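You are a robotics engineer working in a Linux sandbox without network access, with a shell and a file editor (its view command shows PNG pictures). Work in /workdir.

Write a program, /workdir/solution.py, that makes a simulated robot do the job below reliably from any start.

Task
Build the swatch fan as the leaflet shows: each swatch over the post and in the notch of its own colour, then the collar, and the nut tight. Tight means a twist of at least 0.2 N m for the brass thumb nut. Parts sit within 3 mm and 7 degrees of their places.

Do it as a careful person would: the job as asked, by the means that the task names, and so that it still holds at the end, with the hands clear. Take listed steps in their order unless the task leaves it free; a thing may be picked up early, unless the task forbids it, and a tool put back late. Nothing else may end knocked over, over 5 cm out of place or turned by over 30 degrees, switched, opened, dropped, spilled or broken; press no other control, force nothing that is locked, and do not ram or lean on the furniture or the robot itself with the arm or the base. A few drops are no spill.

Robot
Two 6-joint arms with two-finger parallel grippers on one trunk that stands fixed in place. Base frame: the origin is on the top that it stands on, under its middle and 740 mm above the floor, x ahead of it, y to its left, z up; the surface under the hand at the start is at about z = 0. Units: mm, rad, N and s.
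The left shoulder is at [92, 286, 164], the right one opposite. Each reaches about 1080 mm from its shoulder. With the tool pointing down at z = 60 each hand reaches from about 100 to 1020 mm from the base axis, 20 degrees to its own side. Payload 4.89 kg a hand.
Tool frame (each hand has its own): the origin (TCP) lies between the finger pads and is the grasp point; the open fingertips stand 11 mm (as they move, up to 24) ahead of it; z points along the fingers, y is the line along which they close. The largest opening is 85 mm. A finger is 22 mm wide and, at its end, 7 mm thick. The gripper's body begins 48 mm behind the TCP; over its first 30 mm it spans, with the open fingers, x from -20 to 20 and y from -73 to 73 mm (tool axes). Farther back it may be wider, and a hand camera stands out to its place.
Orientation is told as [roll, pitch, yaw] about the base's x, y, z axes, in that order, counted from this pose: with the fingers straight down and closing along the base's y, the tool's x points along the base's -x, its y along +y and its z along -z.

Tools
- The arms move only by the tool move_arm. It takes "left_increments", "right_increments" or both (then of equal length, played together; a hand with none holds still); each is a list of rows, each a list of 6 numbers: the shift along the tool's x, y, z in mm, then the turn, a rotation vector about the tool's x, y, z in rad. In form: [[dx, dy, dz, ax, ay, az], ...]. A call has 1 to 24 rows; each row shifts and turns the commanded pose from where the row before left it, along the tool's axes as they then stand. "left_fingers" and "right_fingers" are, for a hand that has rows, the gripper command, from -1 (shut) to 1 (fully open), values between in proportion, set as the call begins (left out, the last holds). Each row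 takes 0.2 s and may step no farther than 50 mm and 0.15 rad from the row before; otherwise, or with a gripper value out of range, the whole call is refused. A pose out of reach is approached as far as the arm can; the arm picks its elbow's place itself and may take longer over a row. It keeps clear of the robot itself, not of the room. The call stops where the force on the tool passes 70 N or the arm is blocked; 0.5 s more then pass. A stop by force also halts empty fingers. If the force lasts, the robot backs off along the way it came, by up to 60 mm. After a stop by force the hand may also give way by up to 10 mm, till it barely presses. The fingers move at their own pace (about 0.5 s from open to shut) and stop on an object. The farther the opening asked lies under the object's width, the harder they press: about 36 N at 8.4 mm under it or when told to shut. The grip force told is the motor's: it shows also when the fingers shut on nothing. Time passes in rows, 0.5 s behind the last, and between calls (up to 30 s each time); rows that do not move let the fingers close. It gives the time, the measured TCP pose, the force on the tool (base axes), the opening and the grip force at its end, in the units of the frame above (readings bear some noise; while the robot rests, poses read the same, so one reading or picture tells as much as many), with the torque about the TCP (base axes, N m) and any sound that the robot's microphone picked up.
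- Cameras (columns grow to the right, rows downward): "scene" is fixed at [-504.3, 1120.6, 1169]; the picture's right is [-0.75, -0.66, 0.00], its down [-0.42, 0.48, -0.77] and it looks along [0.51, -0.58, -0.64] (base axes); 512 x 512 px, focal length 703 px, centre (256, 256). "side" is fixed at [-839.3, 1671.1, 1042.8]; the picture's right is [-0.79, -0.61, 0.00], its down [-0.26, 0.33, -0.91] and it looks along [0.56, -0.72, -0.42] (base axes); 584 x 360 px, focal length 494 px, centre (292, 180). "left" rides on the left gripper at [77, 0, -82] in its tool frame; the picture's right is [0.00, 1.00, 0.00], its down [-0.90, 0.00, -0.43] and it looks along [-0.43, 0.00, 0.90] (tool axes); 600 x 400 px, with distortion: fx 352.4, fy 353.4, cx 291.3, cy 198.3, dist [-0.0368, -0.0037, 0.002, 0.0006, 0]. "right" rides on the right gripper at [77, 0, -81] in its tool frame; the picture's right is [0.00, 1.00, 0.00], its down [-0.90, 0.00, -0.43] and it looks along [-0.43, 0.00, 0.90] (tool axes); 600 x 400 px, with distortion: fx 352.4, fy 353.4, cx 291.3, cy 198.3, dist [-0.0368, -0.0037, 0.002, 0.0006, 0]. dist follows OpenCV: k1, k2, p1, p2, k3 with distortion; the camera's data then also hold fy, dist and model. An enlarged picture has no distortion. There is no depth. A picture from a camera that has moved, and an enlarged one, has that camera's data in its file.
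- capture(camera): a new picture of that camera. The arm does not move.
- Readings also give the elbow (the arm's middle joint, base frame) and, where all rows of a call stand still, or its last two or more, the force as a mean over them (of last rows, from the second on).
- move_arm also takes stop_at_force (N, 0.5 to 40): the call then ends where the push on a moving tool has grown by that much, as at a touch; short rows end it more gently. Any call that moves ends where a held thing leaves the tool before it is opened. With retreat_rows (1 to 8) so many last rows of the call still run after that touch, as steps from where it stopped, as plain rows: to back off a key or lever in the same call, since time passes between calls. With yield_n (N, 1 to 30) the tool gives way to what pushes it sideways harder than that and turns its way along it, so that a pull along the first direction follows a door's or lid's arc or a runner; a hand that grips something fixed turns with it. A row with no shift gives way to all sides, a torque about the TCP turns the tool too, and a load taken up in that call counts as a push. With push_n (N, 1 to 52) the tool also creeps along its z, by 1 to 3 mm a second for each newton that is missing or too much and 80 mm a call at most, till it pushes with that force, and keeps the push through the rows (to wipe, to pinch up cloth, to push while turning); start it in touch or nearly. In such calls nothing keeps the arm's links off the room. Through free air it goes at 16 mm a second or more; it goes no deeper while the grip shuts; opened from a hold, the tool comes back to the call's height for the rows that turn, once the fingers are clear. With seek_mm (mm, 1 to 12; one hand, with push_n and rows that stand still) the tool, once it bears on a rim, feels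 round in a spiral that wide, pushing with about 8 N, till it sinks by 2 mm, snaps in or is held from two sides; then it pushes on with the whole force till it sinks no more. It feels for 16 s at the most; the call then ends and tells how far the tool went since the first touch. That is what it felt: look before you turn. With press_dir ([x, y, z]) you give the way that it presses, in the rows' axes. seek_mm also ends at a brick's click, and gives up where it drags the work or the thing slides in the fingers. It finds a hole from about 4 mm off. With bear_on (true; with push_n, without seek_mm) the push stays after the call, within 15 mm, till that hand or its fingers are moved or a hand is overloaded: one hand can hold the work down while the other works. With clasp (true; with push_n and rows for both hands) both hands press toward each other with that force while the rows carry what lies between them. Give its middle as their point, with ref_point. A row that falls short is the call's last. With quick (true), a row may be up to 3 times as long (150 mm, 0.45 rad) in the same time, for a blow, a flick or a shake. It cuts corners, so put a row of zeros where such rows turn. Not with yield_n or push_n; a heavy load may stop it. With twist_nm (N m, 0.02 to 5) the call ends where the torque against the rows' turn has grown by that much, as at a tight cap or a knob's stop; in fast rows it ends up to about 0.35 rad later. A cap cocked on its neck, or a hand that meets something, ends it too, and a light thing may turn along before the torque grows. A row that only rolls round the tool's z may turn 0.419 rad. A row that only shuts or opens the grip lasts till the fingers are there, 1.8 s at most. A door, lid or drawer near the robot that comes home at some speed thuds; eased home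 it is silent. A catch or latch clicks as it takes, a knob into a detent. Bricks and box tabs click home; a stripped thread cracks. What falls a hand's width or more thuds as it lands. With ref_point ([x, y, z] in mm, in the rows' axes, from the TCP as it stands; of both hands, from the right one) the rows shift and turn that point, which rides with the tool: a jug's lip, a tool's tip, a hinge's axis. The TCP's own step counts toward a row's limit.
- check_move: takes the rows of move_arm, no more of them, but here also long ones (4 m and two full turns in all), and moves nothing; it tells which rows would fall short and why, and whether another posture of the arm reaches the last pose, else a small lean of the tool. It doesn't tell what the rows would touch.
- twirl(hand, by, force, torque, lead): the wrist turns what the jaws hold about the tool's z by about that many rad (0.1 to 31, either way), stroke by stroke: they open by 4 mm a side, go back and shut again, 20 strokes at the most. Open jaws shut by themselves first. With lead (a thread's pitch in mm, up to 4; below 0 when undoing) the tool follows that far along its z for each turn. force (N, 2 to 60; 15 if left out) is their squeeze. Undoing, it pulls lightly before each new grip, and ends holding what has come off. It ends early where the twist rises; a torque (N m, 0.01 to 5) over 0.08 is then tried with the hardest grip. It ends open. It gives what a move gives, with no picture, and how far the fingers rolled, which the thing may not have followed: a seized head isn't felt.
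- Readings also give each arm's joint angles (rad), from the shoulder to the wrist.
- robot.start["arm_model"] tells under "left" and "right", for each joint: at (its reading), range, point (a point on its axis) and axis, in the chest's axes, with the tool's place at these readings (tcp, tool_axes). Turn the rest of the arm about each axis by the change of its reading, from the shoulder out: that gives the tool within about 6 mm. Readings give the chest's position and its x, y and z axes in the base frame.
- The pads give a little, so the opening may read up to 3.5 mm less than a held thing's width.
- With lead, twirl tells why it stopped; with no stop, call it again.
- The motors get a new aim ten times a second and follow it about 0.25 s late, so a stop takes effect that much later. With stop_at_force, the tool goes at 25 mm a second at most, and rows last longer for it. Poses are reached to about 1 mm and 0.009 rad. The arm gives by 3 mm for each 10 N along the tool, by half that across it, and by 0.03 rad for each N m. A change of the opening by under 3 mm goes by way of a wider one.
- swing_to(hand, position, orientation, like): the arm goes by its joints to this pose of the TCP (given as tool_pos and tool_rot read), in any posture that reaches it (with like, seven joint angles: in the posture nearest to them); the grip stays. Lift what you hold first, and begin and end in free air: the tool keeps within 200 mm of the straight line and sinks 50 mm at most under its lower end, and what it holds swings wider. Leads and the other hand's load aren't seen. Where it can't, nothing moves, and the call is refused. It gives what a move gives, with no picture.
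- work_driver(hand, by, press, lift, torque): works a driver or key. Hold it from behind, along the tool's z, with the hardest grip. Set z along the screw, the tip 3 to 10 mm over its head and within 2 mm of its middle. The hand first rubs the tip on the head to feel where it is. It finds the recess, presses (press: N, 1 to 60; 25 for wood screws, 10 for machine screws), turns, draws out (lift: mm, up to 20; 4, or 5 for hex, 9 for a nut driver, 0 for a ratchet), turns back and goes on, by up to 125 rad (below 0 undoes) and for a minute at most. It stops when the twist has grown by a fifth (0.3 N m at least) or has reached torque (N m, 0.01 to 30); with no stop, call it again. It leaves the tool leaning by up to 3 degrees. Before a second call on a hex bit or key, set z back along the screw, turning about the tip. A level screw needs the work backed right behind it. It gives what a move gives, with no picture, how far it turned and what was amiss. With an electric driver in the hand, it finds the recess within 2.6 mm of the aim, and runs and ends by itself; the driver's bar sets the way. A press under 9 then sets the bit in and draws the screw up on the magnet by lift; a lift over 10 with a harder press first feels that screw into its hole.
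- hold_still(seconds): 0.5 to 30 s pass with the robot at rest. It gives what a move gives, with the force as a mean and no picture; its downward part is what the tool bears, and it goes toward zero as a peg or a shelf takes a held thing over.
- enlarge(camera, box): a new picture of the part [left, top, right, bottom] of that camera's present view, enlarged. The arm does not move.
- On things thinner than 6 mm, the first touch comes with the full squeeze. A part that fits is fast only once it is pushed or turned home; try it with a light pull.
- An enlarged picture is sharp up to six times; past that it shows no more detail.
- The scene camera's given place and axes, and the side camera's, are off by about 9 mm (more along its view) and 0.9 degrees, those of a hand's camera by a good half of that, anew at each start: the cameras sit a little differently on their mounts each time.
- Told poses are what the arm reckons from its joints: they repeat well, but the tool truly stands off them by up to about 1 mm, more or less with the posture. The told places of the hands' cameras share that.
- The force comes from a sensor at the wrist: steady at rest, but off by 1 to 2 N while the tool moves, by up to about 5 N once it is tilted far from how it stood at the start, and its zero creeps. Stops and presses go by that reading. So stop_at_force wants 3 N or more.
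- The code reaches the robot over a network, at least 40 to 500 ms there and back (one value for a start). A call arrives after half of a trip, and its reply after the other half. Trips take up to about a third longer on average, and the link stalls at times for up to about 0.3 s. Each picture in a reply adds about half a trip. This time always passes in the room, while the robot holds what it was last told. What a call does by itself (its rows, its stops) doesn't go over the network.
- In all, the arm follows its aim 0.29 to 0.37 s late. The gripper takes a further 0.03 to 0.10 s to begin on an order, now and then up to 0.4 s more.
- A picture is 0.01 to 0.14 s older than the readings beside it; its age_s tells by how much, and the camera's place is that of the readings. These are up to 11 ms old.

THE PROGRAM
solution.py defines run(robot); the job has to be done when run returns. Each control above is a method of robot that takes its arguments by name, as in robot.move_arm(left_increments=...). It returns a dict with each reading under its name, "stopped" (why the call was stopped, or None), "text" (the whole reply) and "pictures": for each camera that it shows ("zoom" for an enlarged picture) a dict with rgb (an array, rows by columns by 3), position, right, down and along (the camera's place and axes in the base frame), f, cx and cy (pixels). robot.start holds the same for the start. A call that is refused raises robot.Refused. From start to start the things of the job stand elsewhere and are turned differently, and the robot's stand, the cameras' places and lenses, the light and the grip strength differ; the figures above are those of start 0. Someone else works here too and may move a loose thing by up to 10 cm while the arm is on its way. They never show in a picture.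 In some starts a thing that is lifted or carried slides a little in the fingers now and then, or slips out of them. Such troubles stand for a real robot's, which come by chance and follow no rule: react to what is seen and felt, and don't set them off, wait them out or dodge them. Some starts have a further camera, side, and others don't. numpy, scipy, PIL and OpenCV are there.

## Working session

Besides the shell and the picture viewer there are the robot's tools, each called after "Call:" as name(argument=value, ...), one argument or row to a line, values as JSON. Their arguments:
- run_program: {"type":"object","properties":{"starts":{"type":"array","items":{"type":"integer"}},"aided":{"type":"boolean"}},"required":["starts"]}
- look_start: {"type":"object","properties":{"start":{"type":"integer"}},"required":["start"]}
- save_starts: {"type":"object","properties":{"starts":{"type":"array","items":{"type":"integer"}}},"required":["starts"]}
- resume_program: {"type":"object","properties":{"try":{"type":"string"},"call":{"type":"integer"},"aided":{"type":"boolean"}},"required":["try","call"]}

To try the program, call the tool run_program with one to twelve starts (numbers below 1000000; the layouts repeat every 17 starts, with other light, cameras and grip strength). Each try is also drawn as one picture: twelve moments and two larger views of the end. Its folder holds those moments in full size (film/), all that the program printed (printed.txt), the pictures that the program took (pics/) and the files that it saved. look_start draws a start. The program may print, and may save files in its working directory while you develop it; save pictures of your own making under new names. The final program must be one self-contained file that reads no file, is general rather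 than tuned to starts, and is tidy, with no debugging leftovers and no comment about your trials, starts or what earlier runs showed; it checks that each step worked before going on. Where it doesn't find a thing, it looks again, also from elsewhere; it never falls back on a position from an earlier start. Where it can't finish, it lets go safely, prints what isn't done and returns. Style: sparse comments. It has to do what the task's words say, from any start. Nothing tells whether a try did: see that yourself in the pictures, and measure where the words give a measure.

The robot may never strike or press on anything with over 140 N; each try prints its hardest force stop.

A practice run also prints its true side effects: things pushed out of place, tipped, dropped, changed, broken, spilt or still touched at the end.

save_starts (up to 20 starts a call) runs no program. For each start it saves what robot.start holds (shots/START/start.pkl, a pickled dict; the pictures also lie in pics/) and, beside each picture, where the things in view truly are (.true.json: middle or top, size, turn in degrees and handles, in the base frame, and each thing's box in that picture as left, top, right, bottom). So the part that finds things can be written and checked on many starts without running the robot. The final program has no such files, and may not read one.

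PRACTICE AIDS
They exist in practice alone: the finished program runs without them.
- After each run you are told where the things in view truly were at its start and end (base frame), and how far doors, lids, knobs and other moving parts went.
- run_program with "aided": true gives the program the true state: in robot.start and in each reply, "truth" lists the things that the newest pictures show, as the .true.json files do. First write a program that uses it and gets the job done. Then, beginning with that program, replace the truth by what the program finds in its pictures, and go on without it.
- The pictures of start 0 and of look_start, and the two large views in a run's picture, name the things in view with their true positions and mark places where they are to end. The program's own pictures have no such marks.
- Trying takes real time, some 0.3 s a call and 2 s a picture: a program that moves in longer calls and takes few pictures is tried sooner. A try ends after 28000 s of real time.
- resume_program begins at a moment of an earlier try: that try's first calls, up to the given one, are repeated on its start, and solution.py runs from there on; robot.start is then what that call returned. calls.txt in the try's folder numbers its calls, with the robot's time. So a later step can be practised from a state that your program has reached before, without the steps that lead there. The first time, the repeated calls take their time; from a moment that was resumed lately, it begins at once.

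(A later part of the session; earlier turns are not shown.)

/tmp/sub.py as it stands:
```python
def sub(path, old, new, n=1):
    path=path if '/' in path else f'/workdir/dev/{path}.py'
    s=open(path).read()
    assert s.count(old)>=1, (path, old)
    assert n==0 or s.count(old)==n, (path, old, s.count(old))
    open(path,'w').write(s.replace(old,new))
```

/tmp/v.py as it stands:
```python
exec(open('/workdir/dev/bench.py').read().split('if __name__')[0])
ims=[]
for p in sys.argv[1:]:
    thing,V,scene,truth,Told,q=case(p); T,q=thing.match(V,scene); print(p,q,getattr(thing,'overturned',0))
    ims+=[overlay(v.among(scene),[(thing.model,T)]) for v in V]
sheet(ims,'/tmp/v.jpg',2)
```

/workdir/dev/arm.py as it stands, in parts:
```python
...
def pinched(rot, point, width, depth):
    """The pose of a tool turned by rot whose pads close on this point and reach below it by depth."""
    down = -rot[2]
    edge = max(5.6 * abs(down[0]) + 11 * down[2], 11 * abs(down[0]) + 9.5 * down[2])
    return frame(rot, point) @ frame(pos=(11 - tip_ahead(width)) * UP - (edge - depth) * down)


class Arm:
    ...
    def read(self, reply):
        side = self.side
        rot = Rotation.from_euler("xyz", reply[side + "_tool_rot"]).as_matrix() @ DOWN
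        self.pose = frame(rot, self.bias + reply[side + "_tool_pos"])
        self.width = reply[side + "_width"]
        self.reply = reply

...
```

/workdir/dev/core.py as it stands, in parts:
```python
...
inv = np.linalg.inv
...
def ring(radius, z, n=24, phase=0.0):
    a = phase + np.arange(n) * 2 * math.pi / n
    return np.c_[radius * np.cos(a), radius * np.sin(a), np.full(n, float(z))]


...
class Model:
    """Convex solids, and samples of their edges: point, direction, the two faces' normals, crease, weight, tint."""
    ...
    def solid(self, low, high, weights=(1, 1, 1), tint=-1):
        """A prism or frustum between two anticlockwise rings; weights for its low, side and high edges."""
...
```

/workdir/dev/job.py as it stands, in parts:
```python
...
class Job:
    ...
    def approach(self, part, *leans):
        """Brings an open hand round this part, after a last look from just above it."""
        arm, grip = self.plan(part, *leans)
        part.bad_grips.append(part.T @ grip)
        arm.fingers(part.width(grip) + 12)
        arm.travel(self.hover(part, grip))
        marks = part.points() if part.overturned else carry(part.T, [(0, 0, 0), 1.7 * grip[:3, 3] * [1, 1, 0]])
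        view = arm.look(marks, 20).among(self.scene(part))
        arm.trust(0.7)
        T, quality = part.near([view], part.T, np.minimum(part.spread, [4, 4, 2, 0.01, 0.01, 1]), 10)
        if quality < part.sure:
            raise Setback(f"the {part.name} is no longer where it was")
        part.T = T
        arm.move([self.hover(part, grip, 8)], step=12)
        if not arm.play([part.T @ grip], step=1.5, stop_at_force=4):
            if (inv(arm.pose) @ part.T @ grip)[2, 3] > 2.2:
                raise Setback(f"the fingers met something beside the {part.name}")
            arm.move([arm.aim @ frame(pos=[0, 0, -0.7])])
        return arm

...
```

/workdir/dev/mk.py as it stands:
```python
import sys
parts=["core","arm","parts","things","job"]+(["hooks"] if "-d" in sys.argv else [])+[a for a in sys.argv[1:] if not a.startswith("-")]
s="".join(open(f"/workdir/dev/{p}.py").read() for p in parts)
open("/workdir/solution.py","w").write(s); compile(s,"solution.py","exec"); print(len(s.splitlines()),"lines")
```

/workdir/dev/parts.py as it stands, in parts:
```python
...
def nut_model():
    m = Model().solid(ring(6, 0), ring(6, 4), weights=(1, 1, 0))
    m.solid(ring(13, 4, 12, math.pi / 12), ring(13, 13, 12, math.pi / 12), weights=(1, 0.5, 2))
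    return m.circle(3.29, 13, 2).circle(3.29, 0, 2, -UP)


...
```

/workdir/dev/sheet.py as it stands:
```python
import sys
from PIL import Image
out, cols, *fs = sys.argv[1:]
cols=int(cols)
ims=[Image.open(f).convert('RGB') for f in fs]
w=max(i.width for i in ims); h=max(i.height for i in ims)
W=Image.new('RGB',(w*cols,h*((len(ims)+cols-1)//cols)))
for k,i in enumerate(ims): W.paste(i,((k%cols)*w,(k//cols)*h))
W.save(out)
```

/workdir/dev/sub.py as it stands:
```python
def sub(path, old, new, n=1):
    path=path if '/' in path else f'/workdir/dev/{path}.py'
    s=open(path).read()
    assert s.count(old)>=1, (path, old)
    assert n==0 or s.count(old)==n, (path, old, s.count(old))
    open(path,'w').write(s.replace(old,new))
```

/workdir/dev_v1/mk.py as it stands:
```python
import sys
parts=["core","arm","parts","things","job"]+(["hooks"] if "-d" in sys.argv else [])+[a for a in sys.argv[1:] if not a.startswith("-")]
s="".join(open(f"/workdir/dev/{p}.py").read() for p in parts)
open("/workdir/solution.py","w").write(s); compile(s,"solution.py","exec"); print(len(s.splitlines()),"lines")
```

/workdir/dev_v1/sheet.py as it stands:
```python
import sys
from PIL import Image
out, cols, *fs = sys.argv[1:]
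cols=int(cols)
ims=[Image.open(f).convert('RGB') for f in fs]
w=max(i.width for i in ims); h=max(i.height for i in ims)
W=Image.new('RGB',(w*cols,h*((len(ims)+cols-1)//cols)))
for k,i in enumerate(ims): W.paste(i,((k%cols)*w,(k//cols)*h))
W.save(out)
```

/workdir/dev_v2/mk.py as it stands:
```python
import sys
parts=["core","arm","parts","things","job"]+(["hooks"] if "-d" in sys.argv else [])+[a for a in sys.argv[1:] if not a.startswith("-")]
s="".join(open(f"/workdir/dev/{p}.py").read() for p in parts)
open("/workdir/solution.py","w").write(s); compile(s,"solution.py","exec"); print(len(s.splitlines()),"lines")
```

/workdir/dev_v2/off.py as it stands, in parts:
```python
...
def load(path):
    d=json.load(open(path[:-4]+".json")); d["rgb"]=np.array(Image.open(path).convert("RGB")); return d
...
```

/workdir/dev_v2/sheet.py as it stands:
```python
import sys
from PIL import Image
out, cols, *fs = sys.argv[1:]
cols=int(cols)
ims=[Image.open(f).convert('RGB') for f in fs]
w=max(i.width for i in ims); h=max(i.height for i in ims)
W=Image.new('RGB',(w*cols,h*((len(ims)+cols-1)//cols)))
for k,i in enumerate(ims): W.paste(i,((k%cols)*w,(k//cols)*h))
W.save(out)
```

View /tmp/v.jpg

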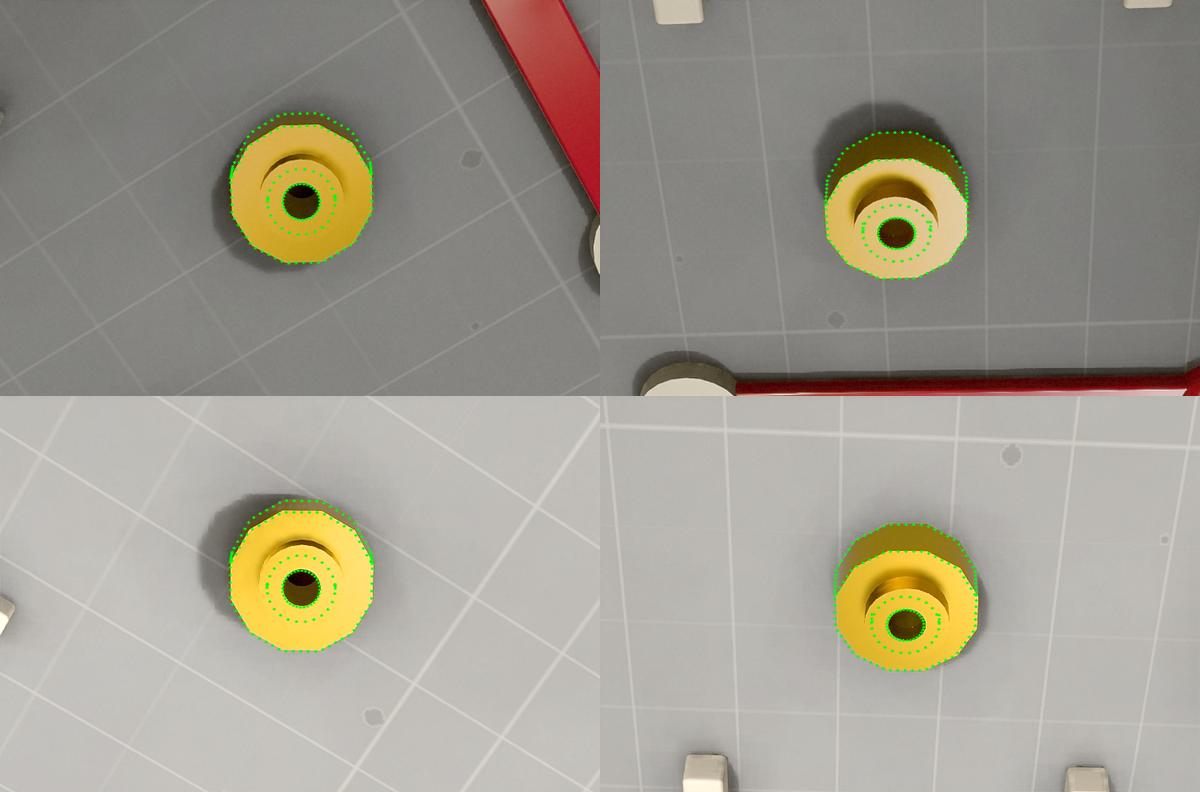

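```bash
cd /workdir; cat runs/038_start3/log.txt | cut -c1-200 | head -75; ls runs/038_start3 runs/038_start3/film; tail -20 runs/038_start3/printed.txt | cut -c1-400
```

```text
[11 16s] camera right 1.0 [ -0.18  -2.81 -16.54] [-0.05 -0.23  0.12]
[22 29s] camera left 0.98 [-2.41 -2.65 -5.37] [ 0.26 -0.13  0.17]
[26 33s] find 4 views [('collar', 'err [0.71 1.91 0.  ]'), ('nut', 'err [ 0.27 -0.22 -0.5 ]')] cpu 6.9
[26 33s] explored [('stand', 'err [-0.64 -4.06 -5.51]'), ('red swatch', 'err [ 1.05  1.53 -0.49]'), ('orange swatch', 'err [-1.51  0.69 -1.56]'), ('yellow swatch', 'err [ 1.28 -0.6   0.78]'), ('green 
[29 49s] #1 match stand x1 q=0.55 [200.53 -51.46   5.78] [ -0.34  -0.35 104.74] err [0.   0.8  0.75]  cpu 1.1
[33 57s] #2 match stand x2 q=0.74 [201.45 -52.25   5.48] [ -2.81  -1.91 104.71] err [-0.56  0.15 -0.15]  cpu 0.5
[39 68s] #3 match red swatch x1 q=0.80 [ 325.01 -157.6    14.3 ] [ 0.15  0.07 -2.33] err [-0.04  0.91 -0.77]  cpu 0.3
[42 74s] #4 match red swatch x2 q=0.87 [ 324.81 -158.01   15.1 ] [ 0.62  0.66 -2.27] err [-0.21  0.55 -0.62]  cpu 0.2
[61 91s] plan red swatch right [30.   0.  22.9] [0. 0. 0.] twist -0.41 cpu 0.9
[64 97s] #5 approach red swatch q=0.89 moved [0.19 0.17 0.81] [-0.01 -0.06 -0.12]
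[68 105s]    holding 12.0 grip N 22.6
[68 105s] set down red swatch [30.55 -0.45 24.04] [ -0.32 179.69  -0.31]
[72 117s]    down [-236.47    7.06  -19.48] stop
[74 121s]    laid at [ 412.08 -159.55   15.13] [  0.47  -0.5  178.56] cpu 0.3
[78 125s] #6 match red swatch x1 q=0.90 [ 412.13 -160.66   14.51] [  0.38  -0.49 178.64] err [ 0.16 -0.22 -0.23]  cpu 0.2
[81 132s] #7 match red swatch x2 q=0.93 [ 412.22 -160.55   15.52] [ -0.7    0.96 178.61] err [ 0.21 -0.04  0.04]  cpu 0.2
[81 132s] TRUTH {'name': 'red swatch', 'centre': [351.0, -159.0, 18.0], 'size': [22.0, 144.0, 6.0], 'yaw': 89.0, 'tilt': 0, 'foot_top_z': [15.0, 22.0]}
[85 137s] plan red swatch left [119.08   0.    14.52] [ 0.   51.57  0.  ] twist -1.90 cpu 0.6
[90 152s] #8 approach red swatch q=0.91 moved [-1.02 -0.24 -1.2 ] [-0.1   0.17 -0.04]
[94 161s]    holding 16.8 grip N 21.9
[95 161s] turn over left [ 403.57 -159.44  131.97] [ -0.58 -56.87  -0.91] [ 292.42 -156.81   44.57] [ -0.01 -17.19  -1.08]
[99 177s]    down [-100.89   68.26  -98.57] free
[107 193s] #9 match red swatch x1 q=0.86 [ 409.78 -159.24   15.25] [ -0.1   -0.16 179.01] err [0.79 0.81 2.18] OVERTURNED cpu 0.2
[110 199s] #10 match red swatch x2 q=0.87 [ 409.55 -159.62   15.48] [ -1.16  -0.84 178.92] err [0.53 0.5  1.7 ] OVERTURNED cpu 0.2
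[110 199s] TRUTH {'name': 'red swatch', 'centre': [348.0, -159.0, 16.0], 'size': [22.0, 144.0, 6.0], 'yaw': -91.0, 'tilt': 179, 'foot_top_z': [12.0, 20.0]}
[110 199s] ===== red swatch
[113 202s] #11 match red swatch x1 q=0.82 [ 409.58 -159.88   15.63] [ -1.15  -1.08 178.94] err [0.56 0.21 1.86] OVERTURNED cpu 0.2
[116 208s] #12 match red swatch x2 q=0.83 [ 409.6  -159.62   15.62] [ -0.97  -2.15 178.95] err [0.58 0.41 1.97] OVERTURNED cpu 0.3
[121 214s] plan red swatch left [117.29   0.    16.19] [ 0.   40.11  0.  ] twist -1.96 cpu 0.8
[125 225s] #13 approach red swatch q=0.91 moved [-0.58  0.17 -0.29] [ 0.11  0.06 -0.06]
[127 229s]    not arrived left (np.float64(1.3417415330054043), np.float64(0.004562762008016878)) stopped in row 7 (left hand): the force on the tool changed by as much as was asked; the commanded pos
[130 235s]    holding 17.2 grip N 21.7
[131 235s] turn over left [ 404.81 -159.22  131.47] [ -1.07 -68.6   -1.05] [ 296.01 -156.64   45.16] [ -0.37 -17.19  -1.12]
[135 252s]    down [-82.01  77.16 -89.77] free
[143 268s] #14 match red swatch x1 q=0.82 [ 407.55 -160.14   14.98] [ -0.08  -0.11 178.64] err [ 0.56  0.31 -0.07]  cpu 0.3
[146 274s] #15 match red swatch x2 q=0.83 [ 407.5  -160.28   15.13] [ -0.99  -0.75 178.56] err [ 0.48  0.22 -0.54]  cpu 0.3
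[148 274s] plan red swatch right [30.   0.  22.9] [0. 0. 0.] twist 2.76 cpu 0.1
[151 280s] #16 approach red swatch q=0.94 moved [-0.01 -0.12  0.49] [ 0.11 -0.21  0.05]
[155 288s]    holding 12.0 grip N 21.7
[159 292s] #17 sight red swatch q=0.88 moved [ 0.11 -0.2   0.76] [0.11 0.17 0.29]
[159 292s] #18 sight stand q=0.48 moved [1.83 3.53 0.67] [ 0.01  0.01 -1.75]
[159 292s]    sight stand fit q=0.20 [197.6  -51.2    5.95] [ -2.76  -1.92 102.96]
Trying again: the post is no longer where it was.
[163 297s] #19 match stand x1 q=0.45 [194.51 -52.52   5.13] [  0.02  -0.24 101.7 ] err [ 1.05 -0.88  0.23]  cpu 1.4
[169 307s] #20 match stand x2 q=0.69 [195.44 -52.29   6.07] [ -2.7   -1.9  101.56] err [ 0.42 -0.41  0.53]  cpu 0.6
[174 315s] #21 sight red swatch q=0.84 moved [-0.04 -0.01  0.06] [ 0.07  0.16 -0.04]
[174 315s] #22 sight stand q=0.77 moved [ 0.03 -0.24 -0.11] [-0.01  0.01 -0.05]
[174 315s]    sight stand fit q=0.86 [195.68 -52.23   5.97] [ -2.71  -1.9  101.51]
[178 334s]    down [ 0.21 -0.54  0.69] stop
[184 342s] #23 match red swatch x1 q=0.76 [194.46 -52.28  27.11] [ -2.15   0.55 151.19] err [ 0.95 -0.87  5.38]  cpu 1.5
[189 355s] #24 match red swatch x2 q=0.80 [194.69 -52.1   24.36] [ -5.5   -0.07 151.26] err [ 1.1  -0.82  0.2 ]  cpu 0.2
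[189 355s]    inspect stand fit q=0.67 [195.86 -52.59   6.14] [ -2.75  -1.92 101.59]
[189 355s] sits red swatch True [ 0.41 -0.26  0.25] [ 0.17  1.23 -0.27]
[192 360s] #25 match nut x1 q=0.97 [ 426.63 -332.54    6.46] [ 0.44 -0.54 -7.9 ] err [ 0.57 -0.58 -0.04]  cpu 0.1
[195 367s] #26 match nut x2 q=0.98 [ 426.65 -332.41    6.39] [ 0.22 -0.37 -7.76] err [ 0.61 -0.43 -0.11]  cpu 0.2
[196 367s] plan nut right [-4.52 -7.83 -9.29] [  68.77 -119.11   29.08] twist 1.59 cpu 0.1
[200 376s] #27 approach nut q=0.95 moved [-0.48  0.15 -1.09] [-0.21 -0.01  0.08]
[204 384s]    holding 24.0 grip N 21.7
[204 384s] set down nut [-1.44 -0.12 12.96] [ 23.55 -41.61 -56.58]
[209 394s]    down [-140.55 -148.22  -54.43] stop
[211 399s]    laid at [ 368.73 -160.36   22.97] [-48.46  88.34 -45.31] cpu 0.1
[215 404s] #28 match nut x1 q=0.90 [ 368.01 -159.01   18.86] [ 7.52 89.72  3.17] err [-3.5   0.68  0.85]  cpu 1.0
[218 411s] #29 match nut x2 q=0.87 [ 368.15 -159.24   18.81] [ 8.24 89.67  3.86] err [-3.36  0.44  0.8 ]  cpu 0.2
[218 411s] TRUTH {'name': 'brass thumb nut', 'centre': [378.0, -160.0, 18.0], 'size': [26.0, 26.0, 13.0], 'yaw': 87.0, 'tilt': 90, 'foot_top_z': [1.0, 35.0]} tilt seen 90
[231 432s] TRUTH {'name': 'brass thumb nut', 'centre': [378.0, -160.0, 18.0], 'size': [26.0, 26.0, 13.0], 'yaw': 87.0, 'tilt': 90, 'foot_top_z': [1.0, 35.0]}
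[232 432s] plan nut right [-16.51   2.23  14.54] [ -4.12 -61.26  -6.95] twist -0.31 cpu 0.0
[235 439s] #30 approach nut q=0.77 moved [0.4  0.2  0.01] [-0.2  -1.32 -3.86]
[239 447s]    holding 24.0 grip N 21.4
[239 447s] set down nut [ 4.67  0.29 21.95] [  -7.94 -118.67    4.56]
[242 454s]    down [ -60.61 -165.85  -65.25] stop
[244 458s]    laid at [370.45 -78.55  11.92] [-2.63 24.04 28.42] cpu 0.1
[248 463s] #31 match nut x1 q=0.76 [370.1  -79.22   3.68] [ 0.13  0.16 -0.37] err [ 0.12 -0.23 -2.82]  cpu 1.0
[251 470s] #32 match nut x2 q=0.80 [370.61 -79.1    2.78] [-0.04 -0.01 -0.49] err [ 0.61 -0.1  -3.72]  cpu 0.1
[251 470s] TRUTH {'name': 'brass thumb nut', 'centre': [370.0, -79.0, 13.0], 'size': [26.0, 26.0, 13.0], 'yaw': 135.0, 'tilt': 180, 'foot_top_z': [6.0, 19.0]} tilt seen 0
[263 490s] TRUTH {'name': 'brass thumb nut', 'centre': [370.0, -79.0, 13.0], 'size': [26.0, 26.0, 13.0], 'yaw': 135.0, 'tilt': 180, 'foot_top_z': [6.0, 19.0]}
runs/038_start3:
calls.txt
dbg_001_stand_m1.jpg
dbg_002_stand_m2.jpg
dbg_003_red.jpg
dbg_004_red.jpg
dbg_005_red_approach.jpg
dbg_006_red.jpg
dbg_007_red.jpg
dbg_008_red_approach.jpg
dbg_009_red.jpg
dbg_010_red.jpg
dbg_011_red.jpg
dbg_012_red.jpg
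dbg_013_red_approach.jpg
dbg_014_red.jpg
dbg_015_red.jpg
dbg_016_red_approach.jpg
dbg_017_red_sight.jpg
dbg_018_stand_sight.jpg
dbg_019_stand_m1.jpg
dbg_020_stand_m2.jpg
dbg_021_red_sight.jpg
dbg_022_stand_sight.jpg
dbg_023_red.jpg
dbg_024_red.jpg
dbg_025_nut_m1.jpg
dbg_026_nut_m2.jpg
dbg_027_nut_approach.jpg
dbg_028_nut_m1.jpg
dbg_029_nut_m2.jpg
dbg_030_nut_approach.jpg
dbg_031_nut_m1.jpg
dbg_032_nut_m2.jpg
dbg_033_nut_approach.jpg
dbg_034_collar_m1.jpg
dbg_035_collar_m2.jpg
film
film.png
log.txt
m_002.pkl
m_004.pkl
m_007.pkl
m_010.pkl
m_012.pkl
m_015.pkl
m_019.pkl
m_020.pkl
m_024.pkl
m_026.pkl
m_029.pkl
m_032.pkl
m_035.pkl
pics
printed.txt
solution.py
state_red.pkl
wide.pkl

runs/038_start3/film:
00_0s.png
01_25s.png
02_56s.png
03_82s.png
04_111s.png
05_145s.png
06_177s.png
07_222s.png
08_280s.png
09_355s.png
10_439s.png
11_516s.png
[159] Trying again: the post is no longer where it was.
```

```bash
cd /workdir; python3 - <<'E'
import pickle,glob
for p in sorted(glob.glob('runs/038_start3/m_*.pkl')):
    d=pickle.load(open(p,'rb')); print(p, d[4].get('swatch stand'))
E
sed -n 28,160p runs/038_start3/calls.txt | cut -c1-150 | grep -v check_move
```

```text
runs/038_start3/m_002.pkl {'name': 'swatch stand', 'centre': [191.0, -17.0, 39.0], 'size': [192.0, 137.0, 68.0], 'yaw': 15.0, 'tilt': 3, 'foot_top_z': [-1.0, 79.0]}
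runs/038_start3/m_004.pkl {'name': 'swatch stand', 'centre': [191.0, -17.0, 39.0], 'size': [192.0, 137.0, 68.0], 'yaw': 15.0, 'tilt': 3, 'foot_top_z': [-1.0, 79.0]}
runs/038_start3/m_007.pkl {'name': 'swatch stand', 'centre': [191.0, -17.0, 39.0], 'size': [192.0, 137.0, 68.0], 'yaw': 15.0, 'tilt': 3, 'foot_top_z': [-1.0, 79.0]}
runs/038_start3/m_010.pkl {'name': 'swatch stand', 'centre': [191.0, -17.0, 39.0], 'size': [192.0, 137.0, 68.0], 'yaw': 15.0, 'tilt': 3, 'foot_top_z': [-1.0, 79.0]}
runs/038_start3/m_012.pkl {'name': 'swatch stand', 'centre': [191.0, -17.0, 39.0], 'size': [192.0, 137.0, 68.0], 'yaw': 15.0, 'tilt': 3, 'foot_top_z': [-1.0, 79.0]}
runs/038_start3/m_015.pkl {'name': 'swatch stand', 'centre': [186.0, -16.0, 39.0], 'size': [192.0, 137.0, 68.0], 'yaw': 12.0, 'tilt': 3, 'foot_top_z': [-1.0, 78.0]}
runs/038_start3/m_019.pkl {'name': 'swatch stand', 'centre': [186.0, -16.0, 39.0], 'size': [192.0, 137.0, 68.0], 'yaw': 12.0, 'tilt': 3, 'foot_top_z': [-1.0, 78.0]}
runs/038_start3/m_020.pkl {'name': 'swatch stand', 'centre': [186.0, -16.0, 39.0], 'size': [192.0, 137.0, 68.0], 'yaw': 12.0, 'tilt': 3, 'foot_top_z': [-1.0, 78.0]}
runs/038_start3/m_024.pkl {'name': 'swatch stand', 'centre': [186.0, -16.0, 39.0], 'size': [192.0, 137.0, 68.0], 'yaw': 12.0, 'tilt': 3, 'foot_top_z': [-1.0, 78.0]}
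runs/038_start3/m_026.pkl {'name': 'swatch stand', 'centre': [186.0, -16.0, 39.0], 'size': [192.0, 137.0, 68.0], 'yaw': 12.0, 'tilt': 3, 'foot_top_z': [-1.0, 78.0]}
runs/038_start3/m_029.pkl {'name': 'swatch stand', 'centre': [186.0, -16.0, 39.0], 'size': [192.0, 137.0, 68.0], 'yaw': 12.0, 'tilt': 3, 'foot_top_z': [-1.0, 78.0]}
runs/038_start3/m_032.pkl {'name': 'swatch stand', 'centre': [186.0, -16.0, 39.0], 'size': [192.0, 137.0, 68.0], 'yaw': 12.0, 'tilt': 3, 'foot_top_z': [-1.0, 78.0]}
runs/038_start3/m_035.pkl {'name': 'swatch stand', 'centre': [186.0, -16.0, 39.0], 'size': [192.0, 137.0, 68.0], 'yaw': 12.0, 'tilt': 3, 'foot_top_z': [-1.0, 78.0]}
28 48.8 s move_arm
29 49.0 s enlarge
31 55.9 s move_arm
32 57.0 s move_arm
33 57.1 s enlarge
35 63.5 s move_arm
36 64.5 s move_arm
38 67.8 s move_arm
39 68.0 s enlarge
41 74.2 s move_arm
42 74.3 s enlarge
50 81.7 s move_arm
58 88.6 s move_arm
59 91.0 s move_arm
62 93.2 s move_arm
63 97.3 s move_arm
64 97.5 s enlarge
65 99.1 s move_arm
66 101.3 s move_arm
67 102.8 s move_arm
68 105.4 s move_arm
70 111.4 s move_arm
71 114.0 s move_arm
72 116.8 s move_arm
73 118.4 s move_arm
74 120.9 s move_arm
76 123.7 s move_arm
77 125.4 s move_arm
78 125.5 s enlarge
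80 131.6 s move_arm
81 131.8 s enlarge
83 137.4 s move_arm
86 139.5 s move_arm
87 145.1 s move_arm
88 150.7 s move_arm
89 152.2 s move_arm
90 152.3 s enlarge
91 154.2 s move_arm
92 156.4 s move_arm
93 157.9 s move_arm
94 160.7 s move_arm
96 166.5 s move_arm
97 169.4 s move_arm
98 175.2 s move_arm
99 177.4 s move_arm
100 178.9 s move_arm
101 181.3 s move_arm
103 187.1 s move_arm
104 188.6 s move_arm
106 192.8 s move_arm
107 192.9 s enlarge
109 198.9 s move_arm
110 199.1 s enlarge
112 202.2 s move_arm
113 202.3 s enlarge
115 208.3 s move_arm
116 208.5 s enlarge
118 213.9 s move_arm
122 215.9 s move_arm
123 221.5 s move_arm
124 225.1 s move_arm
125 225.2 s enlarge
126 226.9 s move_arm
127 229.2 s move_arm
128 230.4 s move_arm
129 232.1 s move_arm
130 234.7 s move_arm
132 240.4 s move_arm
133 243.4 s move_arm
134 249.1 s move_arm
135 252.1 s move_arm
136 253.6 s move_arm
137 256.0 s move_arm
139 261.8 s move_arm
140 263.4 s move_arm
142 267.5 s move_arm
143 267.6 s enlarge
145 273.7 s move_arm
146 273.9 s enlarge
149 276.5 s move_arm
150 279.6 s move_arm
151 279.8 s enlarge
152 281.4 s move_arm
153 283.5 s move_arm
154 285.1 s move_arm
155 287.6 s move_arm
157 292.1 s move_arm
158 292.3 s capture
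159 292.5 s enlarge
160 294.3 s move_arm
```

```bash
cd /workdir; python3 dev/sheet.py /tmp/s.jpg 3 runs/038_start3/film/0[3-8]*.png
```

```text
(no output)
```

View /tmp/s.jpg

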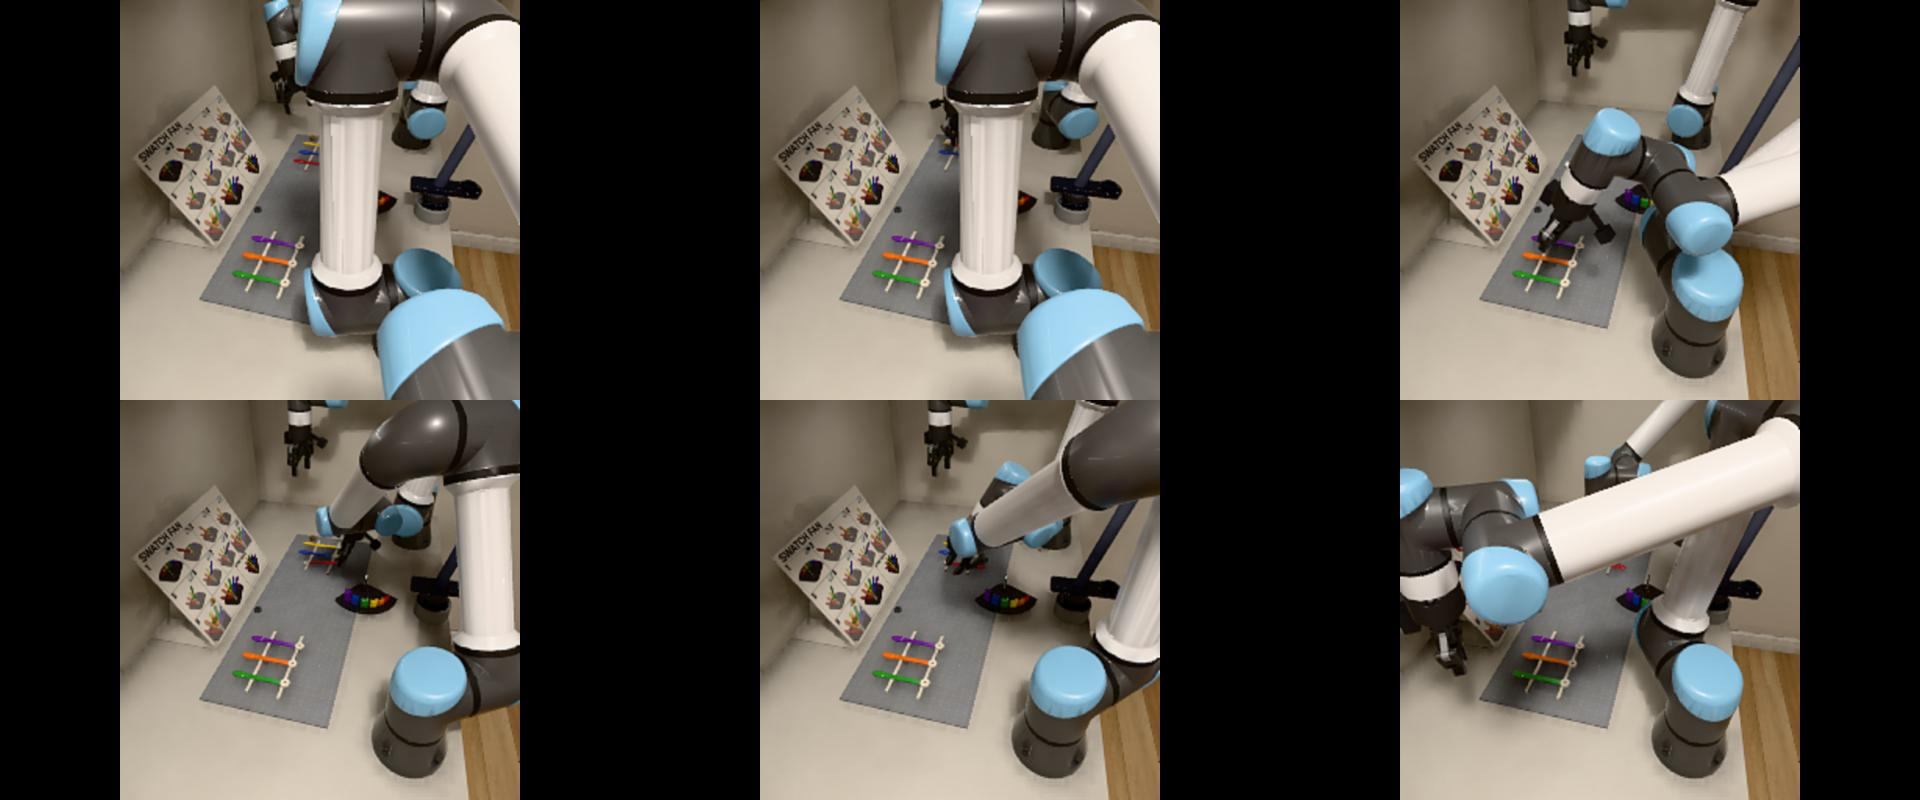

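```bash
cd /workdir; python3 - <<'E'
exec(open('dev/sub.py').read())
sub('parts','m = Model().solid(ring(6, 0), ring(6, 4), weights=(1, 1, 0))','m = Model().solid(ring(7.5, 0), ring(7.5, 4), weights=(1, 1, 0))')
sub('arm','''    edge = max(5.6 * abs(down[0]) + 11 * down[2], 11 * abs(down[0]) + 9.5 * down[2])
''','''    edge = 11 * (abs(down[0]) + down[2])
''')
sub('job','''            if (inv(arm.pose) @ part.T @ grip)[2, 3] > 2.2:''','''            if (arm.pose - part.T @ grip)[2, 3] > 2.2:''')
E
python3 /tmp/v.py runs/038_start12/m_019.pkl runs/038_start3/m_029.pkl runs/038_start12/m_016.pkl; python3 dev/mk.py -d
```

```text
runs/038_start12/m_019.pkl 0.9260388624046652 False
runs/038_start3/m_029.pkl 0.9673423423423423 False
runs/038_start12/m_016.pkl 0.8749918218599547 False
1673 lines
```

View /tmp/v.jpg

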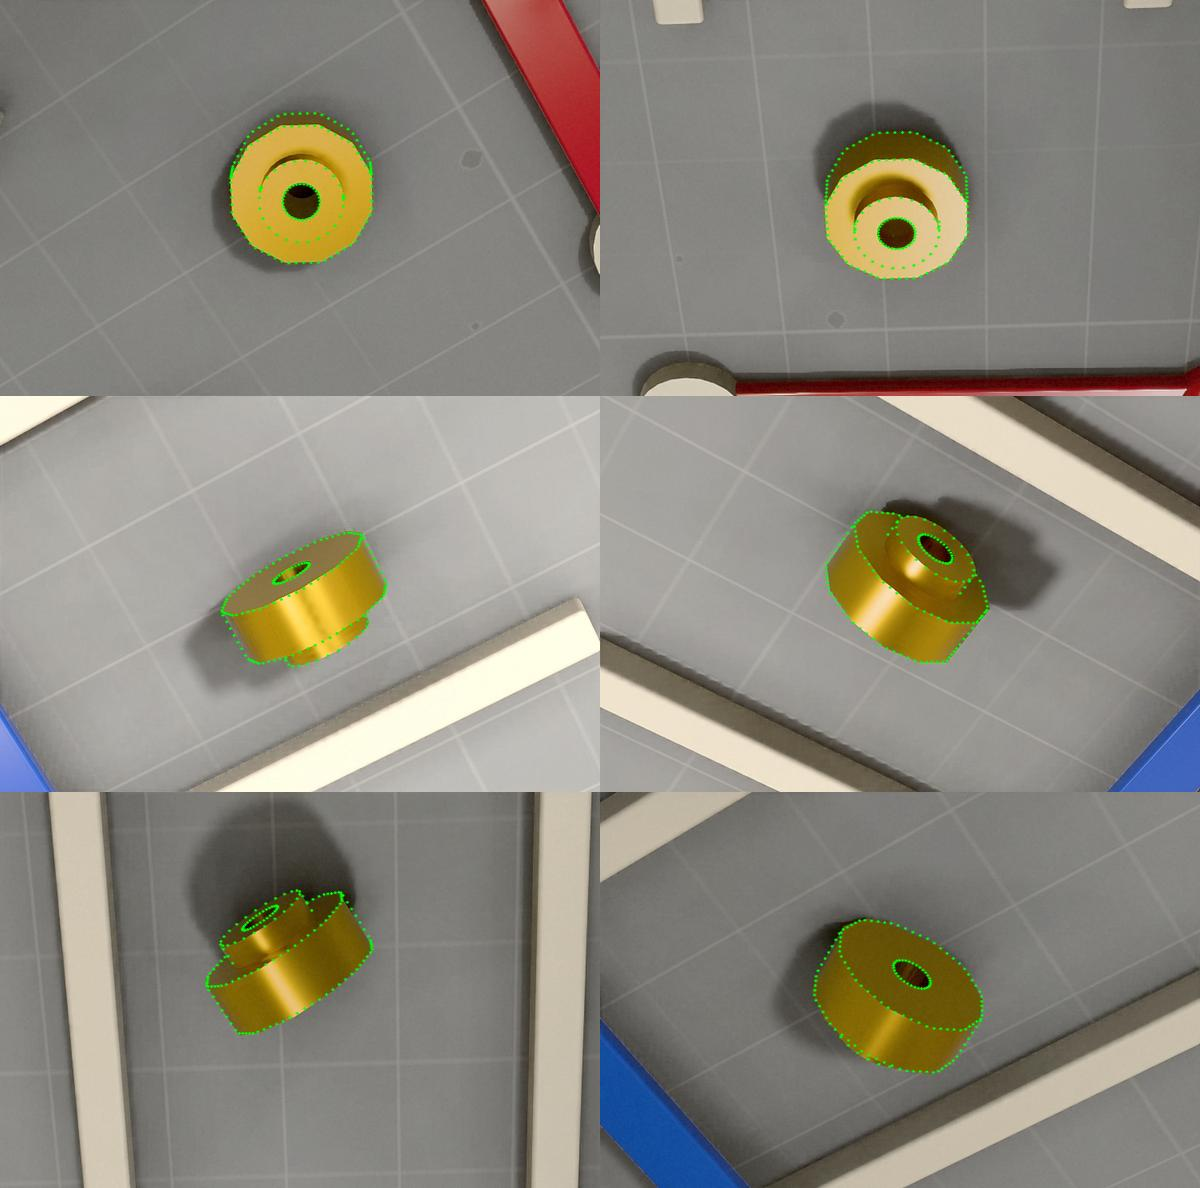

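Call:
run_program(
  starts=[34,36,41,48],
  aided=true,
)

```text
start 34: the program ran to its end; ended at 1096 s after 473 calls; force stops 0; side effects: none; picture: runs/039_start34/film.png
truly, at the start (base frame, mm): swatch stand middle [255.0, 12.0, 40.0], turned -18.0 degrees; red swatch middle [355.0, -217.0, 18.0], turned -89.0 degrees; orange swatch middle [343.0, 223.0, 18.0], turned -89.0 degrees; yellow swatch middle [358.0, -337.0, 18.0], turned -89.0 degrees; green swatch middle [342.0, 283.0, 18.0], turned -89.0 degrees; blue swatch middle [356.0, -277.0, 18.0], turned -89.0 degrees; purple swatch middle [345.0, 163.0, 18.0], turned -89.0 degrees; steel collar middle [449.0, -26.0, 10.0], turned -79.0 degrees; brass thumb nut middle [170.0, -273.0, 10.0], turned 118.0 degrees; swatch fan leaflet middle [593.0, -16.0, 133.0], turned -90.0 degrees; grey work board middle [319.0, -27.0, 8.0], turned -89.0 degrees
truly, at the end (base frame, mm): swatch stand middle [254.0, 12.0, 40.0], turned -17.0 degrees; red swatch middle [210.0, 28.0, 27.0], turned 34.0 degrees; orange swatch middle [229.0, 36.0, 32.0], turned 14.0 degrees; yellow swatch middle [250.0, 38.0, 37.0], turned -6.0 degrees; green swatch middle [271.0, 32.0, 42.0], turned -26.0 degrees; blue swatch middle [289.0, 19.0, 47.0], turned -47.0 degrees; purple swatch middle [300.0, 1.0, 52.0], turned -66.0 degrees; steel collar middle [449.0, -26.0, 10.0], turned -79.0 degrees; brass thumb nut middle [169.0, -273.0, 10.0], turned 118.0 degrees; folded purple t-shirt middle [222.0, 758.0, 29.0], turned -89.0 degrees; folded purple t-shirt middle [229.0, 761.0, 9.0], turned -91.0 degrees
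[267] Trying again: the collar is no longer where it was.
[285] Trying again: the collar is no longer where it was.
[303] Trying again: the collar is no longer where it was.
[323] Trying again: the collar is no longer where it was.
[344] Trying again: the collar is no longer where it was.
[354] Trying again: no hand gets a view of the collar.
[361] Trying again: no hand gets a view of the collar.
[367] Trying again: no hand gets a view of the collar.
[374] Trying again: no hand gets a view of the collar.
[380] Trying again: no hand gets a view of the collar.
[387] Trying again: no hand gets a view of the collar.
[393] Trying again: no hand gets a view of the collar.
[400] Trying again: no hand gets a view of the collar.
[406] Trying again: no hand gets a view of the collar.
[413] Trying again: no hand gets a view of the collar.
[419] Trying again: no hand gets a view of the collar.
[426] Trying again: no hand gets a view of the collar.
[432] Trying again: no hand gets a view of the collar.
[439] Trying again: no hand gets a view of the collar.
[445] Trying again: no hand gets a view of the collar.
[452] Trying again: no hand gets a view of the collar.
[458] Trying again: no hand gets a view of the collar.
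[465] Trying again: no hand gets a view of the collar.
[471] Trying again: no hand gets a view of the collar.
[471] Not finished: the collar could not be put in its place. Not done: collar, nut.

start 36: the program ran to its end; ended at 9 s after 4 calls; force stops 0; side effects: none; picture: runs/039_start36/film.png
truly, at the start (base frame, mm): swatch stand middle [145.0, -743.0, 38.0], turned -19.0 degrees; red swatch middle [358.0, -880.0, 18.0], turned -93.0 degrees; orange swatch middle [378.0, -441.0, 18.0], turned -93.0 degrees; yellow swatch middle [353.0, -1000.0, 18.0], turned -93.0 degrees; green swatch middle [381.0, -381.0, 18.0], turned -93.0 degrees; blue swatch middle [355.0, -940.0, 18.0], turned -93.0 degrees; purple swatch middle [376.0, -501.0, 18.0], turned -93.0 degrees; steel collar middle [403.0, -324.0, 10.0], turned 63.0 degrees; brass thumb nut middle [358.0, -596.0, 13.0], turned 44.0 degrees; folded purple t-shirt middle [272.0, 108.0, 29.0], turned -89.0 degrees; folded purple t-shirt middle [279.0, 111.0, 9.0], turned -91.0 degrees; grey work board middle [336.0, -689.0, 8.0], turned -93.0 degrees
truly, at the end (base frame, mm): swatch stand middle [145.0, -743.0, 38.0], turned -19.0 degrees; red swatch middle [358.0, -880.0, 18.0], turned -93.0 degrees; orange swatch middle [378.0, -441.0, 18.0], turned -93.0 degrees; yellow swatch middle [353.0, -1000.0, 18.0], turned -93.0 degrees; green swatch middle [381.0, -381.0, 18.0], turned -93.0 degrees; blue swatch middle [355.0, -940.0, 18.0], turned -93.0 degrees; purple swatch middle [376.0, -501.0, 18.0], turned -93.0 degrees; steel collar middle [403.0, -324.0, 10.0], turned 63.0 degrees; brass thumb nut middle [358.0, -596.0, 13.0], turned 44.0 degrees; folded purple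 t-shirt middle [272.0, 108.0, 29.0], turned -89.0 degrees; folded purple t-shirt middle [279.0, 111.0, 9.0], turned -91.0 degrees; grey work board middle [336.0, -689.0, 8.0], turned -93.0 degrees; swatch fan leaflet middle [621.0, -704.0, 133.0], turned -90.0 degrees
[4] Not finished: the right arm cannot get out of the way. Not done: red swatch, orange swatch, yellow swatch, green swatch, blue swatch, purple swatch, collar, nut.
[4] While clearing the hands: the right arm cannot get out of the way.

start 41: the program ran to its end; ended at 1557 s after 617 calls; force stops 0; side effects: none; picture: runs/039_start41/film.png
truly, at the start (base frame, mm): swatch stand middle [109.0, 187.0, 37.0], turned -74.0 degrees; red swatch middle [362.0, -60.0, 18.0], turned -90.0 degrees; orange swatch middle [360.0, 380.0, 18.0], turned -90.0 degrees; yellow swatch middle [362.0, -180.0, 18.0], turned -90.0 degrees; green swatch middle [360.0, 440.0, 18.0], turned -90.0 degrees; blue swatch middle [362.0, -120.0, 18.0], turned -90.0 degrees; purple swatch middle [361.0, 320.0, 18.0], turned -90.0 degrees; steel collar middle [281.0, 504.0, 10.0], turned 83.0 degrees; brass thumb nut middle [211.0, -121.0, 13.0], turned -29.0 degrees; grey work board middle [330.0, 130.0, 8.0], turned -90.0 degrees; swatch fan leaflet middle [619.0, 119.0, 133.0], turned -90.0 degrees
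truly, at the end (base frame, mm): swatch stand middle [108.0, 190.0, 34.0], turned -78.0 degrees; red swatch middle [101.0, 236.0, 21.0], turned -28.0 degrees; orange swatch middle [117.0, 223.0, 26.0], turned -48.0 degrees; yellow swatch middle [129.0, 205.0, 31.0], turned -68.0 degrees; green swatch middle [133.0, 184.0, 36.0], turned -88.0 degrees; blue swatch middle [130.0, 163.0, 41.0], turned -108.0 degrees; purple swatch middle [120.0, 144.0, 46.0], turned -129.0 degrees; steel collar middle [72.0, 182.0, 52.0], turned -26.0 degrees; brass thumb nut middle [72.0, 182.0, 62.0], turned -39.0 degrees; swatch fan leaflet middle [619.0, 119.0, 133.0], turned -90.0 degrees
[131] Trying again: the orange swatch does not go down the post.
[177] Trying again: the orange swatch does not go down the post.
[251] Trying again: the orange swatch does not sit in its place.
[615] The fan is built, and the nut bore 0.25 N m.

start 48: the program ran to its end; ended at 1480 s after 813 calls; force stops 0; side effects: none; picture: runs/039_start48/film.png
truly, at the start (base frame, mm): swatch stand middle [85.0, 205.0, 38.0], turned -113.0 degrees; red swatch middle [301.0, -154.0, 18.0], turned -90.0 degrees; orange swatch middle [304.0, 286.0, 18.0], turned -90.0 degrees; yellow swatch middle [300.0, -274.0, 18.0], turned -90.0 degrees; green swatch middle [305.0, 346.0, 18.0], turned -90.0 degrees; blue swatch middle [301.0, -214.0, 18.0], turned -90.0 degrees; purple swatch middle [304.0, 226.0, 18.0], turned -90.0 degrees; steel collar middle [104.0, -31.0, 4.0], turned -65.0 degrees; brass thumb nut middle [337.0, -47.0, 13.0], turned -54.0 degrees; swatch fan leaflet middle [543.0, 6.0, 133.0], turned -91.0 degrees; grey work board middle [272.0, 37.0, 8.0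], turned -90.0 degrees
truly, at the end (base frame, mm): swatch stand middle [55.0, 213.0, 37.0], turned -133.0 degrees; red swatch middle [89.0, 246.0, 26.0], turned -83.0 degrees; orange swatch middle [88.0, 224.0, 31.0], turned -103.0 degrees; yellow swatch middle [79.0, 205.0, 35.0], turned -123.0 degrees; green swatch middle [65.0, 189.0, 39.0], turned -143.0 degrees; blue swatch middle [46.0, 180.0, 44.0], turned -163.0 degrees; purple swatch middle [24.0, 177.0, 47.0], turned 177.0 degrees; steel collar middle [27.0, 238.0, 53.0], turned 55.0 degrees; brass thumb nut middle [27.0, 238.0, 64.0], turned -65.0 degrees; swatch fan leaflet middle [543.0, 6.0, 133.0], turned -91.0 degrees
[323] Trying again: the fingers met something beside the collar.
[457] Trying again: the nut is no longer where it was.
[498] Trying again: the post is no longer where it was.
[688] Trying again: the nut does not sit in its place.
[810] The fan is built, and the nut bore 0.27 N m.
```

```bash
cd /workdir; grep -n "===== collar" -A32 runs/039_start34/log.txt | cut -c1-200; echo; cat runs/039_start36/log.txt | cut -c1-250; cat runs/039_start36/calls.txt
```

```text
97:[257 566s] ===== collar
98-[260 574s] #45 match collar x1 q=0.85 [461.63 -27.36  23.48] [-1.16 85.92  1.08] err [16.62 -1.26 13.76]  cpu 1.5
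99-[263 582s] #46 match collar x2 q=0.76 [467.    -2.5   60.01] [-121.68   -2.34 -130.66] err [21.99 23.65 50.29]  cpu 1.9
100-[264 582s] plan collar left [15.73  0.03  4.  ] [-127.22   -0.13 -127.22] twist 0.63 cpu 0.0
101-[267 590s] #47 approach collar q=0.19 moved [-0.72  7.36 -1.75] [ 0.02  0.03 -0.  ]
102-Trying again: the collar is no longer where it was.
103-[272 598s] #48 match stand x1 q=0.52 [245.17 -22.84   6.25] [-0.06  0.04 74.17] err [1.13 0.32 0.21]  cpu 2.3
104-[275 607s] #49 match stand x2 q=0.49 [244.88 -23.17   5.56] [-0.14  0.12 73.99] err [ 0.95  0.01 -0.54]  cpu 3.9
105-[278 616s] #50 match collar x1 q=0.83 [475.2   -4.77  61.83] [  1.2  -82.86   1.38] err [22.24 21.11 52.33]  cpu 1.5
106-[281 623s] #51 match collar x2 q=0.55 [459.4   -3.72 110.7 ] [ 112.19    1.81 -139.06] err [  6.5   22.16 101.55]  cpu 2.9
107-[282 623s] plan collar left [-16.42  -0.02  13.13] [  67.64    0.05 -166.73] twist 0.79 cpu 0.0
108-[285 631s] #52 approach collar q=0.24 moved [-0.72  2.06 -0.9 ] [ 0.01  0.05 -0.  ]
109-Trying again: the collar is no longer where it was.
110-[289 638s] #53 match stand x1 q=0.53 [245.66 -22.83   5.68] [-0.18 -0.11 74.19] err [ 1.5   0.32 -0.33]  cpu 2.6
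111-[292 647s] #54 match stand x2 q=0.49 [244.92 -23.16   5.67] [-0.19  0.19 73.98] err [ 1.01  0.07 -0.49]  cpu 4.9
112-[295 656s] #55 match collar x1 q=0.83 [479.55 -20.06  68.83] [-109.89   -0.18 -142.31] err [34.42  5.96 59.84]  cpu 1.2
113-[298 662s] #56 match collar x2 q=0.59 [474.36 -13.14 118.68] [ 124.13    1.82 -128.82] err [ 21.36  12.75 108.83]  cpu 2.8
114-[299 662s] plan collar left [-16.42  -0.02  13.13] [  0.03 -44.16   0.08] twist -2.31 cpu 0.1
115-[303 678s] #57 approach collar q=0.24 moved [ 2.94 -8.47  6.65] [0.04 0.12 0.  ]
116-Trying again: the collar is no longer where it was.
117-[307 685s] #58 match stand x1 q=0.50 [245.12 -23.88   6.32] [-0.19 -0.17 73.9 ] err [ 1.1  -0.78  0.33]  cpu 2.0
118-[310 693s] #59 match stand x2 q=0.47 [245.58 -23.51   5.46] [-0.26  0.44 73.97] err [ 1.77 -0.17 -0.84]  cpu 4.2
119-[314 702s] #60 match collar x1 q=0.86 [491.05  12.11  90.15] [103.95  -3.65 100.88] err [45.62 36.33 80.4 ]  cpu 1.2
120-[318 714s] #61 match collar x2 q=0.58 [482.6    0.89 128.25] [103.98  -3.8  100.71] err [ 37.17  25.1  118.5 ]  cpu 2.2
121-[319 714s] plan collar left [16.38  6.76  7.15] [ -98.86  -19.59 -127.27] twist 0.08 cpu 0.0
122-[323 725s] #62 approach collar q=0.22 moved [ 3.48  0.78 -0.66] [-0.04 -0.03 -0.  ]
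123-Trying again: the collar is no longer where it was.
124-[327 732s] #63 match stand x1 q=0.53 [245.65 -22.48   6.83] [-0.12 -0.   74.06] err [1.63 0.66 0.79]  cpu 1.9
125-[330 740s] #64 match stand x2 q=0.51 [245.1  -22.42   4.55] [ 0.64 -0.02 74.02] err [ 1.36  0.38 -1.21]  cpu 3.4
126-[336 757s] #65 match collar x1 q=0.88 [474.47   7.24 127.47] [ 123.8     1.75 -129.11] err [ 21.48  33.13 117.64]  cpu 0.8
127-[340 766s] #66 match collar x2 q=0.47 [474.31   5.91 124.19] [ 123.77    1.76 -129.12] err [ 21.31  31.8  114.36]  cpu 2.1
128-[341 766s] plan collar right [-18.1   -0.01  10.1 ] [  91.82    0.02 -154.79] twist -0.67 cpu 0.0
129-[344 775s] #67 approach collar q=0.27 moved [ 0.13 -4.56  0.31] [-0.08  0.08 -0.  ]

Not finished: the right arm cannot get out of the way. Not done: red swatch, orange swatch, yellow swatch, green swatch, blue swatch, purple swatch, collar, nut.
While clearing the hands: the right arm cannot get out of the way.
[4 9s] end; cpu 0
1 1.8 s move_arm
2 2.1 s check_move
3 7.1 s move_arm
4 9.2 s move_arm
```

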